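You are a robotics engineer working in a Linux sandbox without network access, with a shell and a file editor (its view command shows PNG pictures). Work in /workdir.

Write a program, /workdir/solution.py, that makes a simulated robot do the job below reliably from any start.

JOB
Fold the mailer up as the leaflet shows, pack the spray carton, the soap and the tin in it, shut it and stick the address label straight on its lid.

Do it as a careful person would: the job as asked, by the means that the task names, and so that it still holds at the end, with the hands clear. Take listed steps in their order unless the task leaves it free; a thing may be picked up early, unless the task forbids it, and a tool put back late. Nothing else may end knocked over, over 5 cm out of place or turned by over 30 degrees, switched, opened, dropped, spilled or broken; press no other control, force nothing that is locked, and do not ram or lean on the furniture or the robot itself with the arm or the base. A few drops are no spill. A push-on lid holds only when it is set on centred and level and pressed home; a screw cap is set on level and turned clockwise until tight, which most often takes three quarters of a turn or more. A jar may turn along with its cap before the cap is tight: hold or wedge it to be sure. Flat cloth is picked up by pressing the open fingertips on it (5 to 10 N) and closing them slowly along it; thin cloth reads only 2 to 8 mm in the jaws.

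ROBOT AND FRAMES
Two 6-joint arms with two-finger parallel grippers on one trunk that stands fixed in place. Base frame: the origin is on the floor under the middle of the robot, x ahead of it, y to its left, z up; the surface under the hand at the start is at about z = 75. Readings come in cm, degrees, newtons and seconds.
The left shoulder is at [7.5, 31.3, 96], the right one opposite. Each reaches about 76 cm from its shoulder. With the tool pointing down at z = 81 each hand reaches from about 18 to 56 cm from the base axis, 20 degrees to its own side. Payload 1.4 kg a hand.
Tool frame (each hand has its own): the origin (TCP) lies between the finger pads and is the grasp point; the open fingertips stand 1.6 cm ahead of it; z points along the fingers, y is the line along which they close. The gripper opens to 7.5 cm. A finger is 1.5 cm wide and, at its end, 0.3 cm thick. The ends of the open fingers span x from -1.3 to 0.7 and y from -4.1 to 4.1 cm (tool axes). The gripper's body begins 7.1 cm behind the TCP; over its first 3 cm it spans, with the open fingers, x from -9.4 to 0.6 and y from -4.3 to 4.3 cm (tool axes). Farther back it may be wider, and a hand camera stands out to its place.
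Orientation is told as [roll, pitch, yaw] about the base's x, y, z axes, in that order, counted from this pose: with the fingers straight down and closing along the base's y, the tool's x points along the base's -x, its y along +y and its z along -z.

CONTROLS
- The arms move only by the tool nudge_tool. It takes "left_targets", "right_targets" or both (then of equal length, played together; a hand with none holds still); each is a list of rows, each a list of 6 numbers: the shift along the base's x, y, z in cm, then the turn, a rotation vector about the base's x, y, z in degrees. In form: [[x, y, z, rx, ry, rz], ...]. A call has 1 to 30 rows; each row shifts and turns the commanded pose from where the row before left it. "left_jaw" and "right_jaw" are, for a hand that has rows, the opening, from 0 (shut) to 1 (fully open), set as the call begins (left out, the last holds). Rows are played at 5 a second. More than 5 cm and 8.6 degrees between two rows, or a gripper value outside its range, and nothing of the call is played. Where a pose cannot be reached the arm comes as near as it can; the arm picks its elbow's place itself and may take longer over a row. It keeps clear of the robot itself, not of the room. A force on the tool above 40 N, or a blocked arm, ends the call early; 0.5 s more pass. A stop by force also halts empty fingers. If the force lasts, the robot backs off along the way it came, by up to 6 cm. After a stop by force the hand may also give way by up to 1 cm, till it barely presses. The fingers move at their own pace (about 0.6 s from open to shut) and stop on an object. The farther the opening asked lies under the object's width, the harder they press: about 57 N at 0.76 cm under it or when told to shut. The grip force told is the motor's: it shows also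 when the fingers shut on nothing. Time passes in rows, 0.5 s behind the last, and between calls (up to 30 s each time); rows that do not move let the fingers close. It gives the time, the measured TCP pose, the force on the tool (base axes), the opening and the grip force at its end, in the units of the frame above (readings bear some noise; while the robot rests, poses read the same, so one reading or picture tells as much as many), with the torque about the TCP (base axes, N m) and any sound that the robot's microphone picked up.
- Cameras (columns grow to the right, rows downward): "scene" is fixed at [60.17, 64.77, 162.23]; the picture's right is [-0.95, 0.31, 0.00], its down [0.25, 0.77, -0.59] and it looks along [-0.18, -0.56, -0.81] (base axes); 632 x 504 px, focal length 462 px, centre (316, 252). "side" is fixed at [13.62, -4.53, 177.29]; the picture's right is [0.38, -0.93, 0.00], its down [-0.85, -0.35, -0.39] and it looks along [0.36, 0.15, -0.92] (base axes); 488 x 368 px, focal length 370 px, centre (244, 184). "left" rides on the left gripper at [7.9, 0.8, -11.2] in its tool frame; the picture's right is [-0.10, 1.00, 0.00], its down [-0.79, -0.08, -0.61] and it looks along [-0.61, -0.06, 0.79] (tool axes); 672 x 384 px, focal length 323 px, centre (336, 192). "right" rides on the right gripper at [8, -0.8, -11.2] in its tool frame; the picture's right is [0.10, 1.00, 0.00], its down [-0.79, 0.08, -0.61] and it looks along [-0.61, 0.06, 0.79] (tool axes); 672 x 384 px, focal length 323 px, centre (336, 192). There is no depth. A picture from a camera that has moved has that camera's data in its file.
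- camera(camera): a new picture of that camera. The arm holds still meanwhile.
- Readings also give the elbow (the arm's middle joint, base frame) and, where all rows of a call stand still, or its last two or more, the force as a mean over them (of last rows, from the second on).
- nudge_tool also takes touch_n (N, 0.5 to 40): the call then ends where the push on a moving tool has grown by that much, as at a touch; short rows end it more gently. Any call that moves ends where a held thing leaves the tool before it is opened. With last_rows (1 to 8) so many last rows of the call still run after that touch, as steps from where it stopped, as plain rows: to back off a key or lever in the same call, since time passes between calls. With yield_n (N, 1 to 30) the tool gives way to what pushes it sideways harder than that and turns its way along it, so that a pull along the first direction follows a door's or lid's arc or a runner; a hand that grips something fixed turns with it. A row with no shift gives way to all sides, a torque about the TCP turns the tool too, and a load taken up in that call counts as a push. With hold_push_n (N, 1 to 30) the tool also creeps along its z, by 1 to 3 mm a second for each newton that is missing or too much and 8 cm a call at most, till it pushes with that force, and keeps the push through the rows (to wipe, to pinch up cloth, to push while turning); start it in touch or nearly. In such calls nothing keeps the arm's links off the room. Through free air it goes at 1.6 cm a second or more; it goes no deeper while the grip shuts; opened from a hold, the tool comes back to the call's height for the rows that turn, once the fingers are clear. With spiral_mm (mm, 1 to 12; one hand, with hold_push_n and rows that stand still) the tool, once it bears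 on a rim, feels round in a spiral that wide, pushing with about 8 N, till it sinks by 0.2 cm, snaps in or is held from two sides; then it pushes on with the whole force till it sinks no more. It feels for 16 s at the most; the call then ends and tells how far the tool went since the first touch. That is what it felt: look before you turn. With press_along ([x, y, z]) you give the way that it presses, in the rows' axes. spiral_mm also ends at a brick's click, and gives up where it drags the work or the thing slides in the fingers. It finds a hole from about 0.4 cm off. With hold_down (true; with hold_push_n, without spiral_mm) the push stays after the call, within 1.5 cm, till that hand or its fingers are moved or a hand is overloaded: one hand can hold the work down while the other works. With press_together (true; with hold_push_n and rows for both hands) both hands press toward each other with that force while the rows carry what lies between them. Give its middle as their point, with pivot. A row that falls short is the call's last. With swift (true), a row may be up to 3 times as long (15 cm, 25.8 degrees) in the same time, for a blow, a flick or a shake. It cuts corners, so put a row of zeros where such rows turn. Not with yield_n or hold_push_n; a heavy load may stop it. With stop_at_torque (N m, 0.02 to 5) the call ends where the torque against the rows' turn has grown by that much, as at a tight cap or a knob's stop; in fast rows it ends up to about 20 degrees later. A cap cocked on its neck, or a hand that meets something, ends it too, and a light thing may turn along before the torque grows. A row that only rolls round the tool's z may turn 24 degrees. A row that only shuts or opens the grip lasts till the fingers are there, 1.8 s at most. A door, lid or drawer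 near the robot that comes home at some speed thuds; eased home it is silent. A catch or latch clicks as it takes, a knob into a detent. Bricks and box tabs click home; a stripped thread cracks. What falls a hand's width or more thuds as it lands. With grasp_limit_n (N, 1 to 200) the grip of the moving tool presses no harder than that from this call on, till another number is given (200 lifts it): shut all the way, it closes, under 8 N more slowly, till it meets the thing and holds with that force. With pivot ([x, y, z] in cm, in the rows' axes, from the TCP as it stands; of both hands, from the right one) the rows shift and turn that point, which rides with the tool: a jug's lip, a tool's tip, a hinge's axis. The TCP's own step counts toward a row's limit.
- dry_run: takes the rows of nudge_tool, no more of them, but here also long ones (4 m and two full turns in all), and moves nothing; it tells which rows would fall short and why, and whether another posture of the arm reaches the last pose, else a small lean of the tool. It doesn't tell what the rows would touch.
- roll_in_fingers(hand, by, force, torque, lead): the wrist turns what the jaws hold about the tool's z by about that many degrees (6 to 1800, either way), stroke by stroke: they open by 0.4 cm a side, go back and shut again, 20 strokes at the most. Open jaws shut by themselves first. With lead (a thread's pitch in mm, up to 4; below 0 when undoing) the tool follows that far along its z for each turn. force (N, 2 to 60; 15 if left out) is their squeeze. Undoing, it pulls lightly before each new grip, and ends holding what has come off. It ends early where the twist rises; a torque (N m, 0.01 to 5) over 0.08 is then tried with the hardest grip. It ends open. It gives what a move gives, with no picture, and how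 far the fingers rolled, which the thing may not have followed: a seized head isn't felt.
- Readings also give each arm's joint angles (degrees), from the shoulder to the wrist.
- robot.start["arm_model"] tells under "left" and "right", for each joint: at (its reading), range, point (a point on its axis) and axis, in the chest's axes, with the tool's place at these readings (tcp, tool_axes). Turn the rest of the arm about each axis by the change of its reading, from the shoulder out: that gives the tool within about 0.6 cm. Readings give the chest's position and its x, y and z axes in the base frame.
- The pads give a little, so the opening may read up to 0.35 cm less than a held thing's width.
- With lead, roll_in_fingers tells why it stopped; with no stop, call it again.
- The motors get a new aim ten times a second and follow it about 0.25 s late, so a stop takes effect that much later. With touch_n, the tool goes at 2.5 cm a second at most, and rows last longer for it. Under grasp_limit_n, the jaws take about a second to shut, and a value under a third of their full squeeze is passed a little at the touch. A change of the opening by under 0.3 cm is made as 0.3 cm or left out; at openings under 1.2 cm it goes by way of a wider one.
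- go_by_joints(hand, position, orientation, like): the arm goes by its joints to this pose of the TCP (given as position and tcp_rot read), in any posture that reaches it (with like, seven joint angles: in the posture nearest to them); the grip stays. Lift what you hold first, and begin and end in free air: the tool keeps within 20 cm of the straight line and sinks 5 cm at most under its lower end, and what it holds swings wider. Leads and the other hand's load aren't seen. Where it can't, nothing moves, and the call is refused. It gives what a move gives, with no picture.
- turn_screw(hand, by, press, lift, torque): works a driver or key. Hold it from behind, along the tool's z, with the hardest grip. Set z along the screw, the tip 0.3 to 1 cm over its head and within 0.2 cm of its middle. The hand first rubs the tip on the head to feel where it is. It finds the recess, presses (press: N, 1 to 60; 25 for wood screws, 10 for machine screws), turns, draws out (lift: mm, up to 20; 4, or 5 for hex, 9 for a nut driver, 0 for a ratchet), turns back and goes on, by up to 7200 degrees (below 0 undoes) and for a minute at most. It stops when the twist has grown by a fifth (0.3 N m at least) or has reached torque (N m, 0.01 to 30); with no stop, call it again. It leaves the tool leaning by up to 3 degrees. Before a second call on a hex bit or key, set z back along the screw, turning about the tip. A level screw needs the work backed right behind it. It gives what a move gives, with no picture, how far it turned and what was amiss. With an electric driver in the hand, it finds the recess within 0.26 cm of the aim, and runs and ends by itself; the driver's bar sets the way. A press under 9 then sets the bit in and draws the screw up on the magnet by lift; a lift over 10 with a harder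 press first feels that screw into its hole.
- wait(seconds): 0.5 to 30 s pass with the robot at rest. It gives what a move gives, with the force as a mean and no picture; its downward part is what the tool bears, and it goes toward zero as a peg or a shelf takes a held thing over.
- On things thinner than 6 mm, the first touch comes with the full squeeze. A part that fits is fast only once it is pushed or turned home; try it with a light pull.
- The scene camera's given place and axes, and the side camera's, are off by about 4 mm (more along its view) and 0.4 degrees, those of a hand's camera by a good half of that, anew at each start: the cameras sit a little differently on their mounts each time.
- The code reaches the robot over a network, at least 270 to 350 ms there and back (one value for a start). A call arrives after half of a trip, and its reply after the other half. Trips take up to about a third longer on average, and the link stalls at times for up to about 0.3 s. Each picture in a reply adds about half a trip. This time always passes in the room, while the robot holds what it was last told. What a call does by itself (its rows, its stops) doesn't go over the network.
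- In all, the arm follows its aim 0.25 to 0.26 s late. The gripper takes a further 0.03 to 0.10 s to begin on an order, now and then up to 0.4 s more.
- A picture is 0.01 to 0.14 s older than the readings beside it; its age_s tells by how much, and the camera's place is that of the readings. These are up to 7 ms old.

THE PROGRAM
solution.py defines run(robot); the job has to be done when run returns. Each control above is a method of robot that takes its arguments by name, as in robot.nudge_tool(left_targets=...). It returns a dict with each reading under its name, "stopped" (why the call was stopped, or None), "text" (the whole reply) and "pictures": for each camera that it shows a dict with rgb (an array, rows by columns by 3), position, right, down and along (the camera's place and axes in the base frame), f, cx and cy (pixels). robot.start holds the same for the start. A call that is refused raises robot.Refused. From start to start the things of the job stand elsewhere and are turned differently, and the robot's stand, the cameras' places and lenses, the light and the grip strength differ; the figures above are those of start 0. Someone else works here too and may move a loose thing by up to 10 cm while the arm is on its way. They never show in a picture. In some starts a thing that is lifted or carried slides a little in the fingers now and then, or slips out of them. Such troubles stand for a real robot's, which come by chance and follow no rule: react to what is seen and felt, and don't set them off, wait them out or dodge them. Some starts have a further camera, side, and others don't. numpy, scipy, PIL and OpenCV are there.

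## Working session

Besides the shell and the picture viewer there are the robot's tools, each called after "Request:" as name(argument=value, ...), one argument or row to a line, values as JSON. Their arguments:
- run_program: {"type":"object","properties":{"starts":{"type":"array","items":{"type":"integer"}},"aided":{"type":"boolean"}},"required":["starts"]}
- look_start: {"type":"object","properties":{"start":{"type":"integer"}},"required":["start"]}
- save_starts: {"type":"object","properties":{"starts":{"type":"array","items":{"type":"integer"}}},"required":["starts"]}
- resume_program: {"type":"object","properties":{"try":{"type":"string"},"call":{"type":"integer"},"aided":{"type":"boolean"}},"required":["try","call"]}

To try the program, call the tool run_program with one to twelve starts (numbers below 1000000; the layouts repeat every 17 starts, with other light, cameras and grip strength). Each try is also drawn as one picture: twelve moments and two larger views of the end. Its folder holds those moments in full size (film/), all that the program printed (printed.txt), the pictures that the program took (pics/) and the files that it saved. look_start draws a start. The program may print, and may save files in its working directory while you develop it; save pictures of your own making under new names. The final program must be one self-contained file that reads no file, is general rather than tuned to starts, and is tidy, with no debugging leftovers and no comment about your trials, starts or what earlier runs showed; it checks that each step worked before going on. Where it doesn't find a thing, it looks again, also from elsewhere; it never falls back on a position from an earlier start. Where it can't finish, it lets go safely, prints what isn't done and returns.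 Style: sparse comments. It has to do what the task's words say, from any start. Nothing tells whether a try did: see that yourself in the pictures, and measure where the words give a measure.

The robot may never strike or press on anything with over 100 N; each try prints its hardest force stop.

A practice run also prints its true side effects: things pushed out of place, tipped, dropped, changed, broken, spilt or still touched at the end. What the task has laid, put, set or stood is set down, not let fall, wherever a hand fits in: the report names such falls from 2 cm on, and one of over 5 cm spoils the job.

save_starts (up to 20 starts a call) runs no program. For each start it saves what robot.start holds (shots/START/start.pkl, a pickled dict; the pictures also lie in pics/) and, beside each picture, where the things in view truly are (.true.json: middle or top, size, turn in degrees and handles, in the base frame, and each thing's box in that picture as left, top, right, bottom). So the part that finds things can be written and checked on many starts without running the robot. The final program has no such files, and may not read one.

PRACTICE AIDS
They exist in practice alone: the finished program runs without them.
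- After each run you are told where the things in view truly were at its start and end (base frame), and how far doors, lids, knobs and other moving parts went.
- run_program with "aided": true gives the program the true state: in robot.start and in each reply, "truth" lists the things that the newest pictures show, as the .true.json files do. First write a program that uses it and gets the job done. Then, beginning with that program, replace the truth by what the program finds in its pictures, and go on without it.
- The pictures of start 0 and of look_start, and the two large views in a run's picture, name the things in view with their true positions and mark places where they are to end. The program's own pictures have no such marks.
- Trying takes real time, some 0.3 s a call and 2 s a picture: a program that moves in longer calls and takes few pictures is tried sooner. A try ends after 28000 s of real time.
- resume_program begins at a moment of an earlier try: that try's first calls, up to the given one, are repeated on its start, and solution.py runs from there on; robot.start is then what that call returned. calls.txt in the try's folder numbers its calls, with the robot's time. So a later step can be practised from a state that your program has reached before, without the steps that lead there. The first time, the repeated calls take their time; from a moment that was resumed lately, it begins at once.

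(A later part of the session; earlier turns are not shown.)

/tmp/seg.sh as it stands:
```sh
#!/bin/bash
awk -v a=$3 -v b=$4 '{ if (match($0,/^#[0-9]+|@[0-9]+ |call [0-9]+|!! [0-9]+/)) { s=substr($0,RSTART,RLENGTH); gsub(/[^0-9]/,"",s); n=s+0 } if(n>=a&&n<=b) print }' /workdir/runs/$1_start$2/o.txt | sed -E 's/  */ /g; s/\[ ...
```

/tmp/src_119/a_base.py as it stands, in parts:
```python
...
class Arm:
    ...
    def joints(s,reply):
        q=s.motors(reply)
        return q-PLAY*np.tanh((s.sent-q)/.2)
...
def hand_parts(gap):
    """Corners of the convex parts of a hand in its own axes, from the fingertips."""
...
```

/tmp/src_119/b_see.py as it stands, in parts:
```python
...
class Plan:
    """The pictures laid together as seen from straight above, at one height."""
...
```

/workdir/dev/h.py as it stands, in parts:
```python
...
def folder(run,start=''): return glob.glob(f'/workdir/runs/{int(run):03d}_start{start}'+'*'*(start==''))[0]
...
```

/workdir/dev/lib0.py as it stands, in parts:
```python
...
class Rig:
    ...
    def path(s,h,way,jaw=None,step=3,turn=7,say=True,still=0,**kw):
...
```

```bash
cd /workdir; grep -n "== pack" runs/121_start231/o.txt; /tmp/seg.sh 121 231 395 432 | grep -v "^#.* l "; /tmp/seg.sh 121 231 20 62 | grep -v "^#.* l "
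```

```text
349:== pack spray carton call 376 t 667 |  @41.8,9.8,0
365:== pack soap call 394 t 713 | back=89 @41.8,9.8,0
389:== pack tin call 420 t 768 |  @41.6,9.7,0
#395 L134 r [27.5 -42.2 12.5] e [-0.1 0.1 -0.2] F [-2 1 -1] g 1.97 | 
 @396 soap [30.3 -43.7 59.4] err [-0.2 0.4 -0.6] 135 0.9
#397 L54 r [30.3 -43.7 6.2] e [-0.1 0 0.2] F [1 0 1] g 1.97 | 
 @398 soap [30.3 -43.7 59.4] err [-0.2 0.4 -0.6] 111 0.88
#399 L74 r [30.3 -43.7 1.7] e [-0.2 -0.2 -0.2] F [-2 1 8] g 1.97 | 
#400 L75 r [34.5 -45.5 1.7] e [0.2 -0 -0.2] F [-4 1 5] g 1.97 | 
#401 L76 r [34.5 -45.5 7.7] e [0.2 0.3 0.1] F [1 -1 -2] g 1.97 | 
 @402 soap [35.1 -45.3 61.1] err [-0 0.4 0.1] 125 0.89
#403 L77 r [34.5 -45.5 13] e [0.3 0.4 0.2] F [2 -1 -1] g 1.97 | 
#404 L134 r [32.8 -49.5 12.5] e [-2.8 5.3 1.9] F [-2 18 7] g 7.46 | 
 @405 soap [34.8 -45.9 61.4] err [-0.3 -0.2 0.4] 65 1.0
#406 L54 r [34.4 -46.6 4.9] e [-0.1 2.2 0.6] F [1 6 6] g 7.46 | 
 @407 soap [34.9 -45.7 60.9] err [-0.2 -0 -0.1] 108 0.73
#408 L21 r [34.5 -46.4 0.4] e [0.1 2 0.5] F [1 6 4] g 7.46 | 
#409 grip r 4.56 15.9 
#410 L21 r [34.5 -46.4 3.7] e [-0.1 2.1 -0] F [2 3 -4] g 4.54 | 
#411 L134 r [-2.1 -5.4 11.5] e [-0.1 -0.3 -0.6] F [-5 -8 -2] g 4.54 | 
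 @415 L29 at [41.7 10 -0.2] err [-0.1 0.2 -0.2] 562 0.81 
#416 L29 r [-1.1 -5.4 3.2] e [-0.1 -0.4 -1] F [-1 -1 3] g 4.54 | @=(41.6, 9.8, -1, 0) front=90
#417 L29 r [-1.1 -5.4 1.1] e [-0.1 -0.3 1.2] F [-5 -8 5] g 4.54 | 
#418 grip r 5.33 0.0 @=(41.6, 9.7, 0, 0)
#419 L30 r [-3 -8.4 13] e [0.3 0.4 1] F [4 6 2] g 5.33 | 
#420 L94 r [-5.9 -22 18] e [0.4 0.5 1] F [5 2 1] g 5.33 | 
== pack tin call 420 t 768 | @41.6,9.7,0
 @422 tin [30.7 44.4 0.1] err [0.1 0 -0] 36 1.0
 @424 tin [30.6 44.4 -0.1] err [-0 -0 -0] 36 1.0
 @428 tin [35.7 44.2 0.1] err [0.1 -0.1 -0] 36 1.0
 @431 tin [35.7 44.2 0.3] err [0.1 -0.1 -0] 36 1.0
 @20 spray [53.4 31.5 166.4] err [-0.1 -0.1 -0.6] 1109 0.93
 @20 soap [21.5 -29 72.8] err [-0.2 0.3 -0.2] 211 0.93
 @20 tin [26.9 31.8 -0.1] err [-0 0 -0] 152 1.0
 @20 addre [36.5 -28.4 18.5] err [-0.3 0.3 -0.5] 252 0.97
== clear_table call 20 t 23 | @29.0,2.5,-22
 @22 spray [53.5 31.4 166.5] err [0 -0.2 -0.5] 173 0.91
 @24 spray [53.5 31.4 166.2] err [-0 -0.2 -0.8] 130 0.9
 @28 spray [56.4 32.7 168.1] err [0.3 -0.3 0.1] 148 0.9
#30 L134 r [22.7 -31.9 12.5] e [0 -0.2 0] F [2 2 2] g 1.99 | 
 @31 soap [21.5 -29.2 72.5] err [-0.2 0.1 -0.5] 111 0.97
#32 L54 r [22.7 -29.2 6.2] e [0.2 -0.2 0.1] F [3 1 0] g 1.99 | 
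#34 L134 r [27 -29.2 16] e [0.1 0.1 0.1] F [4 0 1] g 7.46 | 
 @37 soap [22.9 -35.7 71] err [-0.1 0.3 1] 159 0.69
#38 L134 r [24.1 -32.7 12.5] e [0 -0 0] F [3 1 1] g 1.99 | 
 @39 soap [22.9 -35.7 70.4] err [-0.1 0.3 0.4] 130 0.84
#40 L54 r [24 -35.7 6.2] e [-0 0 -0] F [0 0 2] g 1.99 | 
 @41 soap [22.9 -35.7 70.3] err [-0.1 0.3 0.3] 134 0.89
#42 L74 r [24 -35.7 1.7] e [-0.4 -0.1 -0.3] F [1 1 7] g 1.99 | 
#43 L75 r [31.6 -44 1.7] e [-0.6 0 -0.2] F [-3 3 7] g 2.02 | 
#44 L76 r [31.6 -44 7.7] e [-0.3 -0.2 -0.1] F [-2 1 -2] g 1.99 | 
 @45 soap [30.3 -43.8 59.8] err [-0.2 0.3 -0.2] 134 0.85
#46 L77 r [31.6 -44 13] e [-0.3 -0 -0.2] F [-2 0 -2] g 1.99 | 
 @48 tin [26.8 31.7 0.4] err [-0.1 -0.1 -0] 36 1.0
 @50 tin [26.9 31.8 -0.2] err [-0 -0 -0] 36 1.0
 @54 tin [30.7 44.3 0.1] err [0.1 -0.1 -0] 36 1.0
== drag call 55 t 109 | @29.0,2.5,-22
#56 L90 r [8.5 -13 6.3] e [-0.2 0.3 -0.1] F [0 0 2] g 0.0 | 
 @60 L91 at [28.8 2.7 -22.4] err [-0.2 0.2 -0.4] 648 0.88 
#61 L94 r [8.5 -13 0.3] e [-0.4 -0.1 -0.3] F [0 0 9] g 0.0 | 
#62 L95 r [14.5 2 0.3] e [-0.7 -1.5 -0.3] F [-6 -6 10] g 0.0 | 
```

```bash
cd /workdir; cat dev/src/b_see.py
```

```text
WOOD,TEAL=(165,138,105),(50,110,115)
def mirrored(half): return half+[(u,-v) for u,v in half[::-1]]
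def cut_pattern():
    """Each panel of the flat mailer: its parent, a point and the axis of its crease, its outline."""
    cut={'base':(None,(0,0),Z,mirrored([(-5.64,9.83),(5.64,9.83)])),
         'front':('base',(-5.64,0),Y,mirrored([(-11.45,0.01),(-11.7,.7),(-12.5,1.1),(-12.5,9.48),(-5.64,9.48)])),
         'back':('base',(5.64,0),-Y,mirrored([(5.64,9.48),(12.53,9.48)])),
         'lid':('back',(12.53,0),-Y,mirrored([(12.53,8.7),(23.5,8.7)])),
         'tuck':('lid',(23.5,0),-Y,mirrored([(23.5,8.3),(28,8.2),(29.2,7.6),(29.65,6.4)]))}
    ear=[(5.9,9.48),(5.9,14.3),(6.3,14.6),(10.8,14.6),(12.15,12.1),(12.3,9.48)]
    wing=[(12.8,8.7),(13.05,10.2),(14.05,11.85),(15.55,13.35),(17.3,14.6),(20.6,14.6),(22.7,8.7)]
    for side in SIDES:
        for name,parent,outline in (('front ear','front',[(-u,v) for u,v in ear]),('back ear','back',ear),('wing','lid',wing),
                ('outer','base',[(-5.78,9.83),(-5.78,16.73),(5.78,16.73),(5.78,9.83)]),
                ('top',('outer',side),[(-5.4,16.73),(-5.4,17.41),(5.4,17.41),(5.4,16.73)]),
                ('inner',('top',side),[(-5.4,17.41),(-5.1,24),(5.1,24),(5.4,17.41)])):
            cut[name,side]=(parent,(0,side*outline[0][1]),side*X,[(u,side*v) for u,v in outline])
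    return cut
CUT=cut_pattern()

def flat(outline): return np.c_[np.array(outline,float),np.zeros(len(outline))]
def rectangle(length,width): return flat(mirrored([(-length/2,width/2),(length/2,width/2)]))
def circle(radius): return flat([(radius*cosd(a),radius*sind(a)) for a in range(0,360,20)])
def rim_points(corners,spacing):
    """Points along a polygon's sides, and the sides' directions."""
    points,tangents=[],[]
    for a,b in zip(corners,np.roll(corners,-1,0)):
        n=int(norm(b-a)/spacing+.5)
        points+=[a+(b-a)*(k+.5)/n for k in range(n)]; tangents+=[unit(b-a)]*n
    return np.array(points),np.array(tangents)
def twist(axis,point): return np.radians(np.r_[axis,np.cross(point,axis)])
def slide(axis): return np.r_[ZERO,axis]

class Body:
    """A thing made of flat faces, with the figures (place, turn, crease angles) that pose it."""
    skin,matte=0,1
    def __init__(s,**pose): s.pose=dict(dict(x=0.,y=0.,z=0.,yaw=0.,pitch=0.,roll=0.),**pose)
    def __getitem__(s,key): return s.pose.get(key,0.)
    def posed(s,changes):
        other=copy.copy(s); other.pose={**s.pose,**changes}
        return other
    def origin(s): return vec(s['x'],s['y'],TABLE+s['z'])
    def axes(s): return rz(s['yaw'])@spin(Y,s['pitch'])@spin(X,s['roll'])
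    def freedoms(s):
        c,R=s.origin(),s.axes()
        return dict(x=slide(X),y=slide(Y),z=slide(Z),yaw=twist(Z,c),pitch=twist(rz(s['yaw'])@Y,c),roll=twist(R@X,c))
    def faces(s):
        c,R,freedoms=s.origin(),s.axes(),s.freedoms()
        return [(corners,R,c,freedoms) for corners in s.shape]

class Mailer(Body):
    skin=.15
    def panels(s):
        placed={}
        for name,(parent,at,axis,outline) in CUT.items():
            if parent is None: R,t,freedoms=s.axes(),s.origin()+.15*Z,s.freedoms()
            else:
                _,R,t,freedoms=placed[parent]; p,Q=vec(*at,0),spin(axis,s[name])
                freedoms={**freedoms,name:twist(R@axis,t+R@p)}; R,t=R@Q,t+R@(p-Q@p)
            placed[name]=(flat(outline),R,t,freedoms)
        return placed
    def faces(s): return list(s.panels().values())
    def surface(s,spacing):
        points=[]
        for corners,R,t,_ in s.faces():
            low,high=corners.min(0),corners.max(0)
            us,vs=[np.linspace(low[i],high[i],2*int((high[i]-low[i])/spacing+1)+1)[1::2] for i in (0,1)]
            points+=[t+R@vec(u,v,0) for u in us for v in vs if cv2.pointPolygonTest(corners[:,:2].astype('f4'),(u,v),False)>0]
        return np.array(points)
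    @staticmethod
    def contrast(view): return view.teal
    @staticmethod
    def is_edge(inside,outside): return (tealness(inside)>.24)&(tealness(outside)<.2)

def prism(outline,height):
    top=outline+height*Z
    return [top]+[np.array([a,b,b-height*Z,a-height*Z]) for a,b in zip(top,np.roll(top,-1,0))]

class Carton(Body):
    name,side,size='spray carton',1,(10.5,3.4,1.8); shape=prism(rectangle(*size[:2]),size[2])
    looks=[(rectangle(10.5,3.4),(205,203,197))]; turns=range(0,180,12)
    @staticmethod
    def contrast(view): return -100*np.abs(warmth(view.rgb))
    @staticmethod
    def is_edge(inside,outside): return (np.abs(warmth(inside))<np.abs(warmth(outside))-.08)&(inside.mean(-1)>50)

class Soap(Body):
    name,side,size='soap',-1,(7,4.6,1.7); shape=prism(rectangle(*size[:2]),size[2])
    looks=[(rectangle(7,4.6),(195,145,165)),(rectangle(4.4,2.6),(200,185,175))]; turns=range(0,180,15)
    @staticmethod
    def contrast(view): return 200*pinkness(view.rgb)
    @staticmethod
    def is_edge(inside,outside): return (pinkness(inside)>.04)&(pinkness(inside)>pinkness(outside)+.04)

class Tin(Body):
    name,side,size,matte='tin',1,(4.6,4.6,1.6),.25; shape=[circle(1.85)+1.6*Z]
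    looks=[(circle(2.3),(150,120,55)),(circle(1.85),(65,80,65))]; turns=[0]
    @staticmethod
    def contrast(view): return view.rgb[...,2]-view.rgb[...,0]
    @staticmethod
    def is_edge(inside,outside): return warmth(outside)>warmth(inside)+.15

class Label(Body):
    """Its x runs from the end that overhangs the feeder to the end that sticks on it."""
    name,side,size='address label',-1,(8,6,7.55); shape=[rectangle(8,6)+7.55*Z]
    looks=[(rectangle(12,11.8)+4.3*X,(65,70,82)),(rectangle(8,6),(205,205,208))]; turns=range(-72,73,9)
    @staticmethod
    def contrast(view): return view.rgb[...,2].copy()
    @staticmethod
    def is_edge(inside,outside): return (inside[...,2]>1.1*outside[...,2])&(np.abs(warmth(inside))<.25)
GOODS=(Carton,Soap,Tin)

def pinkness(rgb): return (rgb[...,::2].mean(-1)-rgb[...,1])/(rgb.mean(-1)+10)
def tealness(rgb): return (rgb[...,1:].min(-1)-rgb[...,0])/(rgb[...,1:].max(-1)+10)
def warmth(rgb): return (rgb[...,0]-rgb[...,2])/(rgb.mean(-1)+10)
def sample(image,at):
    return cv2.remap(image,at[...,0].astype('f4'),at[...,1].astype('f4'),cv2.INTER_LINEAR,borderMode=cv2.BORDER_REPLICATE)

class View:
    """A picture and the pose of its camera, corrected by the calibration and by its own small error."""
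    def __init__(s,name,picture,rig):
        s.name,s.arm,s.bias=name,rig.arms.get(name),rig.bias[name]
        s.focal,s.centre=picture['f'],vec(picture['cx'],picture['cy'])-.5
        s.given=vec(*picture['position']),Rotation.from_matrix(np.array([picture[k] for k in ('right','down','along')]).T).as_matrix()
        s.slack=np.repeat([.1,.15],3)*(1+norm(s.arm.force)/10) if s.arm else np.repeat([.05,.03],3)
        s.error=np.zeros(6); s.size=picture['rgb'].shape[:2]
        s.stance={h:(arm,arm.joints(rig.last),rig.gap(h)) for h,arm in rig.arms.items()}
        if s.arm:
            p,R=s.arm.read(rig.last); s.given=R.T@(s.given[0]-p),R.T@s.given[1]
        s.rgb=cv2.GaussianBlur(picture['rgb'].astype('f4'),(0,0),.7)
        s.teal=s.rgb@np.float32([-1,.5,.5]); s.place(); s.mask_robot()
    def place(s):
        mount=s.bias[-6:]+s.error
        if s.arm:
            p,R,points,axes=s.arm.fk(s.stance[s.name][1]); offset,turned=s.given
            s.freedoms=[twist(axis,point) for axis,point in zip(axes,points)]
            s.freedoms+=[slide(X),slide(Y),slide(Z),twist(X,s.arm.middle),twist(Y,s.arm.middle)]
        else:
            (p,R),offset,turned=s.given,ZERO,np.eye(3); s.freedoms=[]
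        s.freedoms+=[slide(axis) for axis in R.T]+[twist(axis,p+R@offset) for axis in R.T]
        s.position,s.R=p+R@(offset+mount[:3]),R@rotmat(mount[3:])@turned
    def project(s,points):
        d=(points-s.position)@s.R
        return s.centre+s.focal*d[...,:2]/np.maximum(d[...,2:],.5),d[...,2]
    def polygon(s,corners,pairs=None):
        """Pixels of a polygon's corners, cut off where it passes behind the camera."""
        depth=s.project(corners)[1]-1.5; kept=[]
        for i,j in pairs or zip(range(len(corners)),np.roll(range(len(corners)),-1)):
            if depth[i]>0: kept.append(corners[i])
            if depth[i]*depth[j]<0: kept.append(corners[i]+(corners[j]-corners[i])*depth[i]/(depth[i]-depth[j]))
        return np.int32(np.round(8*s.project(np.array(kept))[0])) if kept else None
    def mask_robot(s):
        s.robot=np.zeros(s.size,'u1'); cube=np.array([(x,y,z) for x in SIDES for y in SIDES for z in SIDES])
        for h,(arm,q,gap) in s.stance.items():
            p,R,points,_=arm.fk(q)
            parts=[p+part@R.T for part in hand_parts(gap)]
            if h==s.name: parts=parts[:7]
            else: parts+=[np.vstack([points[i]+3.4*cube,points[i+1]+3.4*cube]) for i in range(5)]
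            for part in parts:
                n=len(part); outline=s.polygon(part,[(i,j) for i in range(n) for j in range(n)] if s.project(part)[1].min()<1.5 else None)
                if outline is not None: cv2.fillConvexPoly(s.robot,cv2.convexHull(outline),1,shift=3)
        s.robot=cv2.dilate(s.robot,np.ones((13,13) if s.arm else (7,7),'u1'))
        s.robot[:3]=s.robot[-3:]=s.robot[:,:3]=s.robot[:,-3:]=1
        teal=tealness(s.rgb); plain=(warmth(s.rgb)>.2)|(s.rgb.mean(-1)>120)
        s.evidence=np.float32(teal>.3)-np.float32(plain&(teal<.12)&(s.robot==0))
        s.evidence[:3]=s.evidence[-3:]=s.evidence[:,:3]=s.evidence[:,-3:]=0
    def lookup(s,image,points):
        pixels,depth=s.project(points)
        column,line=[np.clip(np.round(pixels[...,i]),0,s.size[1-i]-1).astype(int)*(depth>1.5) for i in (0,1)]
        return image[line,column]
    def facing(s,body):
        return [(corners,R,t+body.skin*R[:,2]*np.sign((s.position-t)@R[:,2]),freedoms) for corners,R,t,freedoms in body.faces()]
    def silhouette(s,body):
        mask=np.zeros(s.size,'u1')
        for corners,R,t,_ in s.facing(body):
            outline=s.polygon(t+corners@R.T)
            if outline is not None: cv2.fillPoly(mask,[outline],1,shift=3)
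        return mask
    def agreement(s,mailer):
        """The area, in square cm, of the mailer's outline that is teal, less the area that plainly is not."""
        return float(s.evidence[s.silhouette(mailer)>0].sum())*(max(norm(mailer.origin()-s.position),25)/s.focal)**2
    def edges(s,body,reach,keys):
        """How far the body's outline lies from the edges in the picture, and how that changes with each figure."""
        mask=s.silhouette(body); points,tangents,motions=[],[],[]
        for corners,R,t,freedoms in s.facing(body):
            p,d=rim_points(corners,.4); points.append(t+p@R.T); tangents.append(d@R.T)
            motions+=[[freedoms.get(k,np.zeros(6)) for k in keys]]*len(p)
        points,tangents=np.vstack(points),np.vstack(tangents)
        at,depth=s.project(points); along=s.project(points+.05*tangents)[0]-at
        length=np.linalg.norm(along,axis=1)+1e-9; normal=along[:,::-1]*[1,-1]/length[:,None]
        scale=s.focal/np.maximum(depth,1); margin=np.maximum(2.2,.45*scale)[:,None]
        across=sample(mask.astype('f4'),np.stack([at-margin*normal,at+margin*normal],1))@[1,-1]
        keep=(np.abs(across)>.8)&(s.lookup(s.robot,points)==0)&(depth>4)&(length>.015*scale)
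        if keep.sum()<4: return None
        at,scale,normal,points=at[keep],scale[keep],normal[keep]*np.sign(across[keep,None]),points[keep]
        steps=np.linspace(-1,1,41); span=np.maximum(reach*scale,2.5); width=np.maximum(span/16,1.2)[:,None]
        def probe(image,distance): return sample(image,at[:,None]+distance[...,None]*normal[:,None])
        distance=span[:,None]*steps; contrast=body.contrast(s)
        drop=probe(contrast,distance-width)-probe(contrast,distance+width)
        valid=body.is_edge(probe(s.rgb,distance-width-1.5),probe(s.rgb,distance+width+1.5))&(probe(s.robot,distance+width+1.5)==0)
        score=drop*valid*(1-.4*np.abs(steps)); rows=np.arange(len(at)); best=score.argmax(1)
        found=(score[rows,best]>6)&(best>0)&(best<40)
        weight=np.maximum(drop-.7*drop[rows,best,None],0)*(np.abs(distance-distance[rows,best,None])<=2*width)
        miss=(weight*distance).sum(1)/(weight.sum(1)+1e-9)/scale
        gradient=np.c_[normal,-((at-s.centre)*normal).sum(1)/s.focal]@s.R.T
        wrench=np.c_[np.cross(points,gradient),gradient]
        moves=np.einsum('ij,ikj->ik',wrench,np.array(motions).reshape(len(keep),len(keys),6)[keep])
        return found,miss,np.hypot(.15,1.2/scale),moves,-wrench@np.array(s.freedoms).T

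def fit(body,views,spread,reaches=(1.5,1,.6,.4,.3),calibrate=False):
    """Match a body's outline to the pictures. spread says how far each free figure may be off.

    Gives the posed body; its doubt holds what is left of each spread, its support the matched points and their share.
    """
    keys=list(spread); n=len(keys); body=body.posed({}); start=vec(*[body[k] for k in keys])
    blocks=[(v.error,v.slack) for v in views]; shared={}
    if calibrate:
        for v in views:
            if v.name not in shared:
                shared[v.name]=len(blocks); blocks.append((v.bias,[.7,.7,.7,3,2,3]+[1.5,1,.6,.2,.25]+[.2]*3+[.2]*3 if v.arm else [.45]*3+[.35]*3))
    sigma=np.concatenate([list(spread.values())]+[b[1] for b in blocks]); ends=n+np.cumsum([0]+[len(b[0]) for b in blocks])
    for reach in reaches:
        terms=[]; tried=0
        for i,v in enumerate(views):
            seen=v.edges(body,reach,keys)
            if seen is None: continue
            found,miss,noise,moves,camera=seen; J=np.zeros((len(miss),len(sigma))); tried+=len(miss)
            J[:,:n]=moves; J[:,ends[i]:ends[i+1]]=camera[:,-6:]
            if calibrate: J[:,ends[shared[v.name]]:ends[shared[v.name]+1]]=camera
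            terms.append(np.c_[miss,noise,J][found])
        terms=np.vstack(terms or [np.zeros((0,2+len(sigma)))]); miss,noise,J=terms[:,0],terms[:,1],terms[:,2:]
        off=np.concatenate([vec(*[body[k] for k in keys])-start]+[b[0] for b in blocks]); change=np.zeros(len(sigma))
        for tolerance in (1,.5,.3,.2,.2):
            left=miss-J@change; weight=1/(noise**2*(1+(left/np.maximum(tolerance*reach,.5*noise))**2)**2)
            information=J.T@(J*weight[:,None])+np.diag(sigma**-2.)
            change=np.linalg.solve(information,J.T@(weight*miss)-off/sigma**2)
        body.pose.update({k:body[k]+d for k,d in zip(keys,change)})
        for (values,_),first in zip(blocks,ends): values+=change[first:first+len(values)]
        for v in views: v.place()
    body.doubt=dict(zip(keys,np.sqrt(np.diag(np.linalg.inv(information)))))
    matched=int((np.abs(left)<noise).sum()); body.support=matched,matched/max(tried,1)
    return body

def search(mailer,views,radius,turn,step=1.5):
    """The place and turn, near the given ones, at which most of the mailer falls on teal."""
    shifts=np.arange(-radius,radius+.01,step); shifts=np.array([(x,y,0) for x in shifts for y in shifts]); best=(-1e9,)
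    points=mailer.surface(2.2)-mailer.origin()
    for angle in np.arange(-turn,turn+.01,3*step):
        cloud=np.float32(mailer.origin()+points@rz(angle).T+shifts[:,None])
        score=sum(v.lookup(v.evidence,cloud).sum(1) for v in views); k=score.argmax()
        best=max(best,(score[k],*shifts[k,:2],angle))
    return mailer.posed(dict(x=mailer['x']+best[1],y=mailer['y']+best[2],yaw=mailer['yaw']+best[3]))

class Plan:
    """The pictures laid together as seen from straight above, at one height."""
    CORNER,CELL=vec(8,-64),.5
    GRID=CORNER[:,None,None]+CELL*np.mgrid[:160,:264]
    def __init__(s,views,height):
        x,y=s.GRID; points=np.dstack([x,y,0*x+TABLE+height])
        total,weights=np.zeros((*x.shape,3),'f4')+1e-9*np.float32(WOOD),np.zeros(x.shape,'f4')+1e-9
        for v in views:
            pixels,depth=v.project(points); ray=np.linalg.norm(points-v.position,axis=-1)
            weight=(v.lookup(v.robot,points)==0)*((v.position[2]-TABLE-height)/ray)**4/np.maximum(ray,25)**1.5
            total+=weight[...,None]*sample(v.rgb,pixels); weights+=weight
        s.rgb=total/weights[...,None]; s.seen=weights>1e-6
    @classmethod
    def cell(cls,points): return np.int32(np.clip(np.round((points[...,:2]-cls.CORNER)/cls.CELL),0,[159,263]))
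    @classmethod
    def around(cls,p,radius): return np.hypot(cls.GRID[0]-p[0],cls.GRID[1]-p[1])<radius
    @classmethod
    def raster(cls,blocks,margin=0):
        mask=np.zeros(cls.GRID.shape[1:],'u1')
        for R,c,half in blocks: cv2.fillPoly(mask,[cls.cell(c+rectangle(*2*(half[:2]+margin))@R.T)[:,::-1].copy()],1)
        return mask
    @classmethod
    def leeway(cls,thing,mask):
        """How far a thing would stay from the marked cells, for each place that it could be slid to."""
        outline=cls.raster(blocks_of(thing.posed(dict(x=18,y=-54))))[:41,:41]
        inside,outside=[cv2.distanceTransform(m,cv2.DIST_L2,5) for m in (mask,1-mask)]
        return cv2.erode(outside-inside,outline)*cls.CELL
    def spot(s,kind,areas,ground=WOOD):
        """For each area of the plan, the pose in it that looks most like a kind of thing, and how much so."""
        def traits(rgb): return np.float32(np.dstack([kind.matte*np.log(rgb.mean(-1)+15),warmth(rgb),3*pinkness(rgb)]))
        image=traits(s.rgb); n=int((np.abs(kind.looks[0][0]).max()+1.5)/s.CELL); scores=[]
        for yaw in kind.turns:
            model=np.zeros((8*n+4,8*n+4,3),'f4')+np.float32(ground); window=np.zeros(model.shape[:2],'u1')
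            for outline,colour in kind.looks:
                corners=np.int32(8*(4*(outline@rz(yaw).T)[:,1::-1]/s.CELL+4*n+1.5))
                cv2.fillPoly(model,[corners],colour,shift=3); cv2.fillPoly(window,[corners],1,shift=3)
            model=traits(cv2.GaussianBlur(cv2.resize(model,(2*n+1,2*n+1),interpolation=cv2.INTER_AREA),(0,0),.6))
            window=cv2.dilate(window[2::4,2::4],np.ones((7,7),'u1')).astype('f4'); window/=window.sum()
            model-=(model*window[...,None]).sum((0,1))
            shared=sum(cv2.filter2D(image[...,c],-1,model[...,c]*window) for c in range(3))
            spread=cv2.filter2D((image**2).sum(-1),-1,window)-(cv2.filter2D(image,-1,window)**2).sum(-1)
            scores.append(s.seen*2*shared/(spread+((model**2).sum(-1)*window).sum()))
        spots=[]
        for area in areas:
            score=np.array(scores)*area; k,i,j=np.unravel_index(score.argmax(),score.shape)
            spots.append((kind(x=s.GRID[0,i,j],y=s.GRID[1,i,j],yaw=kind.turns[k]),score[k,i,j]))
        return spots
```

```bash
cd /workdir; cp -r dev/src /tmp/src_121; cat /tmp/ed.py; cat /tmp/b3.py; /tmp/seg.sh 120 194 345 362 | grep -v "^#.* l "; /tmp/seg.sh 121 231 570 590 | head -40; for d in runs/12[01]_*; do grep -E "@[0-9]+ L75 " $d/o.txt | tail -1; done
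```

```text
def sub(f,a,b):
    f='/workdir/dev/src/'+f; t=open(f).read(); assert t.count(a)==1,(f,a,t.count(a)); open(f,'w').write(t.replace(a,b))
def between(f,a,b,new):
    f='/workdir/dev/src/'+f; t=open(f).read(); i=t.index(a); j=t.index(b,i) if b else len(t); open(f,'w').write(t[:i]+new+t[j:])
import sys; sys.path.insert(0,'/workdir/dev')
from dry2 import *
from multiprocessing import Pool
D={}
for d in sorted(glob.glob('/workdir/runs/11[1-9]_*')+glob.glob('/workdir/runs/120_*')):
    n=int(d.split('start')[1])
    if os.path.exists(d+'/hist.pkl'): D.setdefault(n%17,[]).append(d)
def one(a):
    d,jit=a; n=int(d.split('start')[1]); H=pickle.load(open(d+'/hist.pkl','rb')); k=sorted(H)
    if k[0]: return ''
    o=H[k[1]][1]; g=fake(n%17); g.things=dict(o.things); g.adopt(o.mailer); g.edge,g.foot=o.edge,o.foot
    rows=o.table.any(1); w=np.cumsum(o.table[rows].mean(0)-.5); g.table=o.table*0; g.table[rows,w.argmin()+1:w.argmax()+1]=1
    rng=np.random.default_rng(n+jit)
    if jit:
        for kind in GOODS:
            for _ in range(50):
                t=g.things[kind]; t=t.posed(dict(x=t['x']+rng.uniform(-7,7),y=t['y']+rng.uniform(-7,7),yaw=t['yaw']+rng.uniform(-30,30)))
                B=[b for q in (g.mailer,*g.things.values()) if type(q) is not kind for b in blocks_of(q)]
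                if Plan.leeway(t,Plan.raster(B)|(1-g.table))[tuple(Plan.cell(t.origin()))]>1.5: g.things[kind]=t; break
    log=[]
    def find(kind,v,guess):
        if norm(guess.origin()-g.things[kind].origin())>.1: log.append(f"{kind.name[:2]}({g.things[kind]['x']:.0f},{g.things[kind]['y']:.0f})>({guess['x']:.0f},{guess['y']:.0f})")
        g.things[kind]=guess; return guess
    g.find=find; g.holds=lambda k:True; L=flat_steps(g); worst={}; per=g.perform
    def perf(plans,options,*a):
        for h,P in plans.items():
            for p,R,F in P:
                dd=distance(hand_points(p,R,g.gap(h)),g.obstacles()[:4]+blocks_of(g.things[Label])); kk=where(); worst[kk]=min(worst.get(kk,9),round(dd,1))
        return per(plans,options,*a)
    g.perform=perf
    r=attempt(g,L[1:2]); log.append('|'); bad=[kind.name for kind in GOODS if Plan.leeway(g.things[kind],Plan.raster(g.swept))[tuple(Plan.cell(g.things[kind].origin()))]<0]
    g.adopt(g.mailer.posed(dict(x=g.packing[0],y=g.packing[1],yaw=0,front=90,back=90)));g.mailer.pose.update({(k,s):90 for k in('outer','top','inner','front ear','back ear') for s in SIDES}); g.park()
    if r=='ok': r=attempt(g,L[14:17])
    return f"{n%17}:{n} {r} {' '.join(log)} {({k:float(v) for k,v in worst.items() if v<.6}) or ''} {bad or ''}"
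jit=int(sys.argv[1])
with Pool(2) as P:
    for r in P.imap(one,[(d,jit) for k in (map(int,sys.argv[3:]) if sys.argv[3:] else sorted(D)) for d in D[k][-int(sys.argv[2]):]]): print(r,flush=True)
 @345 soap [30.1 -24.2 92.5] err [-0 0.2 -0.5] 117 0.97
#346 L64 r [30.1 -24.2 1.7] e [-0.2 0.1 -0.2] F [2 0 6] g 1.97 | 
#347 L65 r [34.5 -39.5 1.7] e [-0.5 -0.4 -0.1] F [-3 2 6] g 2.0 | 
#348 L66 r [34.5 -39.5 7.7] e [-0.2 -0.4 0.1] F [0 0 -2] g 1.97 | 
 @349 soap [34.3 -40.1 60.8] err [0 0.2 -0.2] 132 0.96
#350 L67 r [34.5 -39.5 13] e [-0.2 -0.3 -0] F [0 0 -2] g 1.97 | 
#351 L133 r [32 -44.3 12.5] e [-2.3 5 1.7] F [-1 21 9] g 7.48 | 
 @352 soap [34.3 -40.6 62.5] err [-0 -0.3 1.5] 65 0.94
#353 L47 r [33.9 -41.4 4.9] e [-0.4 1.8 0.2] F [1 4 5] g 7.48 | 
 @354 soap [34.3 -40.4 61.1] err [-0 -0.1 0.1] 123 0.74
#355 L21 r [33.9 -41.1 0.5] e [0 1.5 0.4] F [1 5 4] g 7.48 | 
#356 grip r 4.56 20.2 
#357 L21 r [33.9 -41.1 3.7] e [-0.2 1.6 -0] F [0 3 -4] g 4.56 | 
#358 L133 r [-2.3 -5.4 11.5] e [-0.4 -0.2 -0.4] F [-6 -8 -2] g 4.56 | 
 @361 L29 at [41.8 9.6 -1.4] err [0.1 0 -0.4] 616 0.83 
#362 L29 r [-1.3 -5.4 3.2] e [0.2 -0 -0.1] F [1 4 0] g 4.56 | 
#570 L32 r [-2.3 0 9.5] e [0.1 0.1 0.1] F [0 -1 -3] g 0.02 | 
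#571 L32 r [-1.4 0 13.5] e [0.1 0.3 0] F [0 -1 -2] g 0.02 | 
#572 L134 r [-2.7 -1.9 11.7] e [-0.2 -0.2 -0.2] F [0 -2 3] g 0.02 | 
#573 L47 l [1 3 14.5] e [0 -0.3 -0.1] F [3 1 2] g 7.46 | 
 @577 L47 at [40.9 1.3 -0.1] err [-0.1 0.2 -0.1] 819 0.86 lid:96/84 tuck:81/95
 label 580 (array([-0.2, -2.2, 10.3]), -0.7, 25, -9, 124, 0.98) true (array([-0.1, -2.1, 10.2]), 3.0)
#581 L53 r [-2.7 -1.7 11.7] e [0 -0 -0] F [0 -2 0] g 0.02 | 
 label 584 (array([-0.1, -2 , 10.7]), -3.4, 25, -8, 122, 1.0) true (array([0.1, -1.9, 10.5]), 0.0)
== stick_label call 584 t 1069 | @41.0,1.1,0
#585 L61 r [-2.5 -1.7 10.2] e [0.1 0 0] F [-1 0 3] g 0.02 | 
#586 L61 r [-2.7 -1.8 7.6] e [0.1 0.3 0.9] F [-1 -2 5] g 0.02 | 
#587 L62 l [2.3 -1.9 8.7] e [-0.1 0.1 -0.1] F [-7 3 -1] g 0.0 | 
#588 L62 l [2.3 -1.9 7.2] e [0 -0.1 0.4] F [2 1 11] g 0.0 | 
#589 L63 r [-2.7 -1.7 8.1] e [0.2 0.2 0.7] F [1 2 -3] g 1.03 | 
#590 L63 r [-4 -1.8 8.1] e [0.4 0.1 0.8] F [1 2 -2] g 1.03 | 
  @483 L75 at [41.4  1.   0. ] err [-0.3  0.   0. ] 978 0.89 lwin:76/89 tuck:83/88
  @504 L75 at [41.   0.9 -0.2] err [-0.   0.3 -0.2] 924 0.88 rwin:77/89 lwin:74/89
  @537 L75 at [40.9  1.   0.2] err [-0.3  0.1  0.2] 1341 0.9 tuck:83/88
  @487 L75 at [40.3  0.3 -0.2] err [ 0.1 -0.  -0.2] 980 0.95 lwin:76/89 tuck:82/88
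  @535 L75 at [40.2  1.  -0.8] err [0.1 0.3 0.2] 1379 0.91 
  @574 L75 at [41.1  1.   0.1] err [-0.1  0.3  0.1] 1020 0.87 lid:114/92
  @539 L75 at [40.4  0.3 -0.5] err [ 0.2 -0.2 -0.5] 1233 0.9 rwin:80/89 lwin:80/89
  @524 L75 at [40.6  1.   0.9] err [ 0.1  0.1 -0.1] 1341 0.9 lid:97/92 tuck:81/88
  @495 L75 at [41.3  0.9  1.2] err [-0.2 -0.3  0.2] 822 0.87 
  @493 L75 at [40.3  0.5 -0.5] err [ 0.1  0.7 -0.5] 1042 0.9 
  @479 L75 at [40.2  0.9 -1.2] err [ 0.2  0.2 -0.2] 972 0.91 lwin:76/89 lid:97/91 tuck:81/88
  @549 L75 at [40.8  0.8 -0.3] err [-0.4  0.3 -0.3] 1347 0.9 lid:86/92
  @534 L75 at [40.9  1.3  0.2] err [0.  0.2 0.2] 1247 0.91 rwin:82/89 tuck:82/88
  @565 L75 at [41.3  1.3  0.8] err [ 0.   0.3 -0.2] 1487 0.95 rwin:79/89 lid:99/91 lwin:80/89 tuck:80/88
  @494 L75 at [41.1  0.7 -0.4] err [-0.1 -0.  -0.4] 1059 0.88 lwin:82/89
  @570 L75 at [40.7  1.1  0.6] err [-0.1 -0.2 -0.4] 1421 0.93 lwin:84/89
  @549 L75 at [40.3  0.8 -1.3] err [-0.3  0.1 -0.3] 1523 0.92 lwin:80/89
  @561 L75 at [40.9  1.2 -0. ] err [-0.1  0.1 -0. ] 1209 0.9 lid:95/84 tuck:82/95
  @536 L75 at [40.9  1.  -0.1] err [ 0.6 -0.4 -0.1] 1409 0.92 
```

```bash
cd /workdir; cat > /tmp/l3.py <<'E'
import sys; sys.path.insert(0,'/workdir/dev'); import h,numpy as np,cv2,pickle
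M=h.M
for run,st,ns in((121,226,(44,421)),(121,209,(396,)),(121,231,(405,407)),(120,194,(352,354)),(121,214,(407,409)),(121,232,(38,)),(121,215,(38,)),(119,180,(404,))):
    d=h.folder(run,st); L=pickle.load(open(d+'/log.pkl','rb')); H=pickle.load(open(d+'/hist.pkl','rb')); g=[g for i,g,T in H.values() if hasattr(g,'foot')][0]; end=M.Plan.GRID[1][g.table>0].min()
    for e in L:
        if e['n'] in ns:
            a=e['rig'].arms['right']; q=a.joints(e['rig'].last); p,R,pts,ax=a.fk(q)
            parts=[(p+x@R.T)[:,1].min()-end for x in M.hand_parts(e['rig'].last['right_finger_gap'])]
            print(st,e['n'],'F',e['rig'].last['right_wrist_force'],'wrist',(pts[2:,1]-end).round(1),'hand',np.round(parts[5:],1),'axis y',ax[3:,1].round(2))
E
python3 /tmp/l3.py; for d in runs/119_* runs/12[01]_*; do echo -n "$(basename $d) "; awk '/== insist shut/{f=1} /== take_label/{f=0} f' $d/o.txt | grep -E "^#[0-9]+ L[0-9]+ l" | tail -4 | head -2| sed -E 's/  */ /g; s/#[0-9]+ L[0-9]+ l//; s/ g .*//' | tr '\n' '|'; echo; done
```

```text
226 44 F [-0.3, -0.1, 2.0] wrist [14.8  4.7  2.   4.2] hand [-0.8 -2.   1.1  6.3 14.7] axis y [ 0.8   0.6  -0.05]
226 421 F [5.8, 21.4, 6.9] wrist [17.5  3.7  1.7  5.5] hand [ 0.9  1.1 -1.9 -1.9 -4.7] axis y [0.82 0.58 0.44]
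209 396 F [1.7, 0.9, 0.2] wrist [17.6  4.   1.8  5.4] hand [ 0.4  0.9 -1.6 -1.5 -4.3] axis y [0.82 0.57 0.4 ]
231 405 F [-1.9, 18.5, 7.0] wrist [18.9  3.   2.   6.4] hand [ 2.9  2.5 -1.7 -2.  -4.9] axis y [0.75 0.63 0.53]
231 407 F [1.0, 5.6, 5.9] wrist [18.   5.7  4.   7.8] hand [ 3.7  3.4  0.4 -1.7 -4.6] axis y [0.81 0.58 0.45]
194 352 F [-0.6, 20.6, 9.0] wrist [17.6  4.3  3.   7. ] hand [ 3.4  3.1 -1.  -1.6 -4.5] axis y [0.83 0.54 0.52]
194 354 F [0.6, 3.6, 4.6] wrist [16.1  6.6  5.   8.4] hand [ 4.2  4.   1.1 -1.3 -4.2] axis y [0.88 0.47 0.44]
214 407 F [-2.3, 2.8, -0.5] wrist [19.   5.8  3.1  5.4] hand [-0.8 -1.3  2.2  6.3 10.8] axis y [ 0.78  0.63 -0.04]
232 38 F [0.7, -1.2, -1.4] wrist [20.2  6.1  3.3  5.7] hand [-0.1 -0.2  2.4  7.9 16.5] axis y [ 0.77  0.64 -0.04]
215 38 F [-3.3, 2.4, -1.4] wrist [19.7  6.1  3.5  5.7] hand [-0.1 -0.2  2.5  7.9 16.5] axis y [ 0.79  0.61 -0.03]
180 404 F [2.6, 6.3, 5.0] wrist [19.6  5.6  3.5  7.2] hand [ 2.1  2.4  0.2 -1.3 -4.2] axis y [0.82 0.58 0.39]
119_start171  [-2.3 6. 7.2] e [-0.7 0.3 -0.5] F [-1 2 14]| [-2.3 6. 7.2] e [-0.7 0.3 -0.6] F [ 0 -1 20]|
119_start175  [-2.3 6. 7.2] e [-0.7 0.4 -0.5] F [ 1 1 14]| [-2.3 6. 7.2] e [-0.7 0.5 -0.7] F [ 1 0 22]|
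119_start176 
119_start177  [-2.3 6. 7.2] e [-0.8 0.6 0.2] F [ 1 2 17]| [-2.3 6. 7.2] e [-0.9 0.6 -0.1] F [-2 2 23]|
119_start179  [-2.3 6. 7.2] e [-0.7 0.5 -0.5] F [ 2 1 13]| [-2.3 6. 7.2] e [-0.8 0.5 -0.7] F [-2 1 21]|
119_start180  [-2.3 6. 7.2] e [-0.7 0.5 -0.6] F [ 1 0 14]| [-2.3 6. 7.2] e [-0.8 0.5 -0.7] F [ 1 1 20]|
119_start181  [-2.3 6. 7.2] e [-0.6 0.2 -0.4] F [ 2 1 14]| [-2.3 6. 7.2] e [-0.7 0.3 -0.5] F [ 1 0 21]|
119_start182  [-2.3 6. 7.2] e [-0.8 0.3 -0.5] F [ 1 1 15]| [-2.3 6. 7.2] e [-0.8 0.4 -0.6] F [ 0 2 21]|
119_start183  [-2.3 6. 7.2] e [-0.8 0.5 -0.5] F [-1 1 13]| [-2.3 6. 7.2] e [-0.9 0.6 -0.7] F [ 1 1 20]|
119_start184  [-2.3 6. 7.2] e [-0.5 0.5 -0.5] F [ 1 2 14]| [-2.3 6. 7.2] e [-0.6 0.6 -0.6] F [-1 1 22]|
119_start185  [-2.3 6. 7.2] e [-0.8 0.4 -0.5] F [ 1 1 15]| [-2.3 6. 7.2] e [-0.9 0.4 -0.6] F [-1 2 21]|
119_start186  [-2.3 6. 7.2] e [-0.6 0.4 -0.5] F [ 1 1 14]| [-2.3 6. 7.2] e [-0.6 0.5 -0.6] F [-2 3 19]|
120_start191  [-2.3 6. 7.2] e [-0.5 0.3 -0.2] F [ 1 0 15]| [-2.3 6. 7.2] e [-0.6 0.4 -0.4] F [-1 1 21]|
120_start192  [-2.3 6. 7.2] e [-0.5 0.3 -0.3] F [ 1 1 15]| [-2.3 6. 7.2] e [-0.6 0.3 -0.4] F [ 0 1 20]|
120_start193  [-2.3 6. 7.2] e [-0.5 0.4 -0.3] F [ 1 1 15]| [-2.3 6. 7.2] e [-0.5 0.5 -0.4] F [ 0 1 22]|
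120_start194  [-2.3 6. 7.2] e [-0.7 0.3 -0.5] F [ 0 0 14]| [-2.3 6. 7.2] e [-0.8 0.4 -0.7] F [-2 3 21]|
120_start196  [-2.3 6. 7.2] e [-0.5 0.5 -0.4] F [ 0 1 16]| [-2.3 6. 7.2] e [-0.6 0.6 -0.5] F [ 0 2 22]|
120_start197  [-2.3 6. 7.2] e [-0.7 0.4 -0.4] F [ 1 1 13]| [-2.3 6. 7.2] e [-0.7 0.5 -0.6] F [ 0 1 20]|
120_start198  [-2.3 6. 7.2] e [-0.7 0.5 -0.4] F [ 0 1 13]| [-2.3 6. 7.2] e [-0.7 0.5 -0.6] F [-1 1 21]|
120_start199  [-2.3 6. 7.2] e [-0.8 0.5 -0.6] F [ 0 1 12]| [-2.3 6. 7.2] e [-0.9 0.4 -0.8] F [ 2 1 20]|
120_start200  [-2.3 6. 7.2] e [-0.9 0.5 -0.6] F [-1 2 14]| [-2.3 6. 7.2] e [-0.9 0.6 -0.7] F [-1 3 20]|
120_start202  [-2.3 6. 7.2] e [-0.7 0.4 -0.5] F [ 2 1 14]| [-2.3 6. 7.2] e [-0.8 0.5 -0.6] F [ 0 1 22]|
120_start203  [-2.3 6. 7.2] e [-0.8 0.4 -0.3] F [ 1 1 16]| [-2.3 6. 7.2] e [-0.8 0.4 -0.5] F [ 0 1 22]|
120_start205  [-2.3 6. 7.2] e [-0.7 0.5 -0.6] F [ 0 2 13]| [-2.3 6. 7.2] e [-0.8 0.6 -0.8] F [-1 1 20]|
121_start207  [-2.3 6. 7.2] e [-0.7 0.5 -0.4] F [-1 2 16]| [-2.3 6. 7.2] e [-0.7 0.5 -0.5] F [ 0 1 22]|
121_start209  [-2.3 6. 7.2] e [-0.5 0.4 -0.3] F [ 2 1 16]| [-2.3 6. 7.2] e [-0.5 0.5 -0.5] F [-1 2 22]|
121_start210  [-2.3 6. 7.2] e [-0.6 0.4 -0.3] F [ 1 2 16]| [-2.3 6. 7.2] e [-0.6 0.5 -0.4] F [-2 2 22]|
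121_start214  [-2.3 6. 7.2] e [-0.6 0.5 -0.7] F [-2 2 11]| [-2.3 6. 7.2] e [-0.7 0.6 -0.9] F [-1 1 20]|
121_start215  [-2.3 6. 7.2] e [-0.7 0.5 -0.4] F [ 2 1 15]| [-2.3 6. 7.2] e [-0.7 0.5 -0.5] F [-1 1 20]|
121_start226 
121_start231  [-2.3 6. 7.2] e [-0.6 0.3 0.6] F [ 0 3 20]| [-2.3 6. 7.2] e [-0.8 0.4 0.3] F [-1 3 26]|
121_start232  [-2.3 6. 7.2] e [-0.5 0.4 -0.3] F [-1 2 14]| [-2.3 6. 7.2] e [-0.5 0.5 -0.4] F [-3 2 21]|
```

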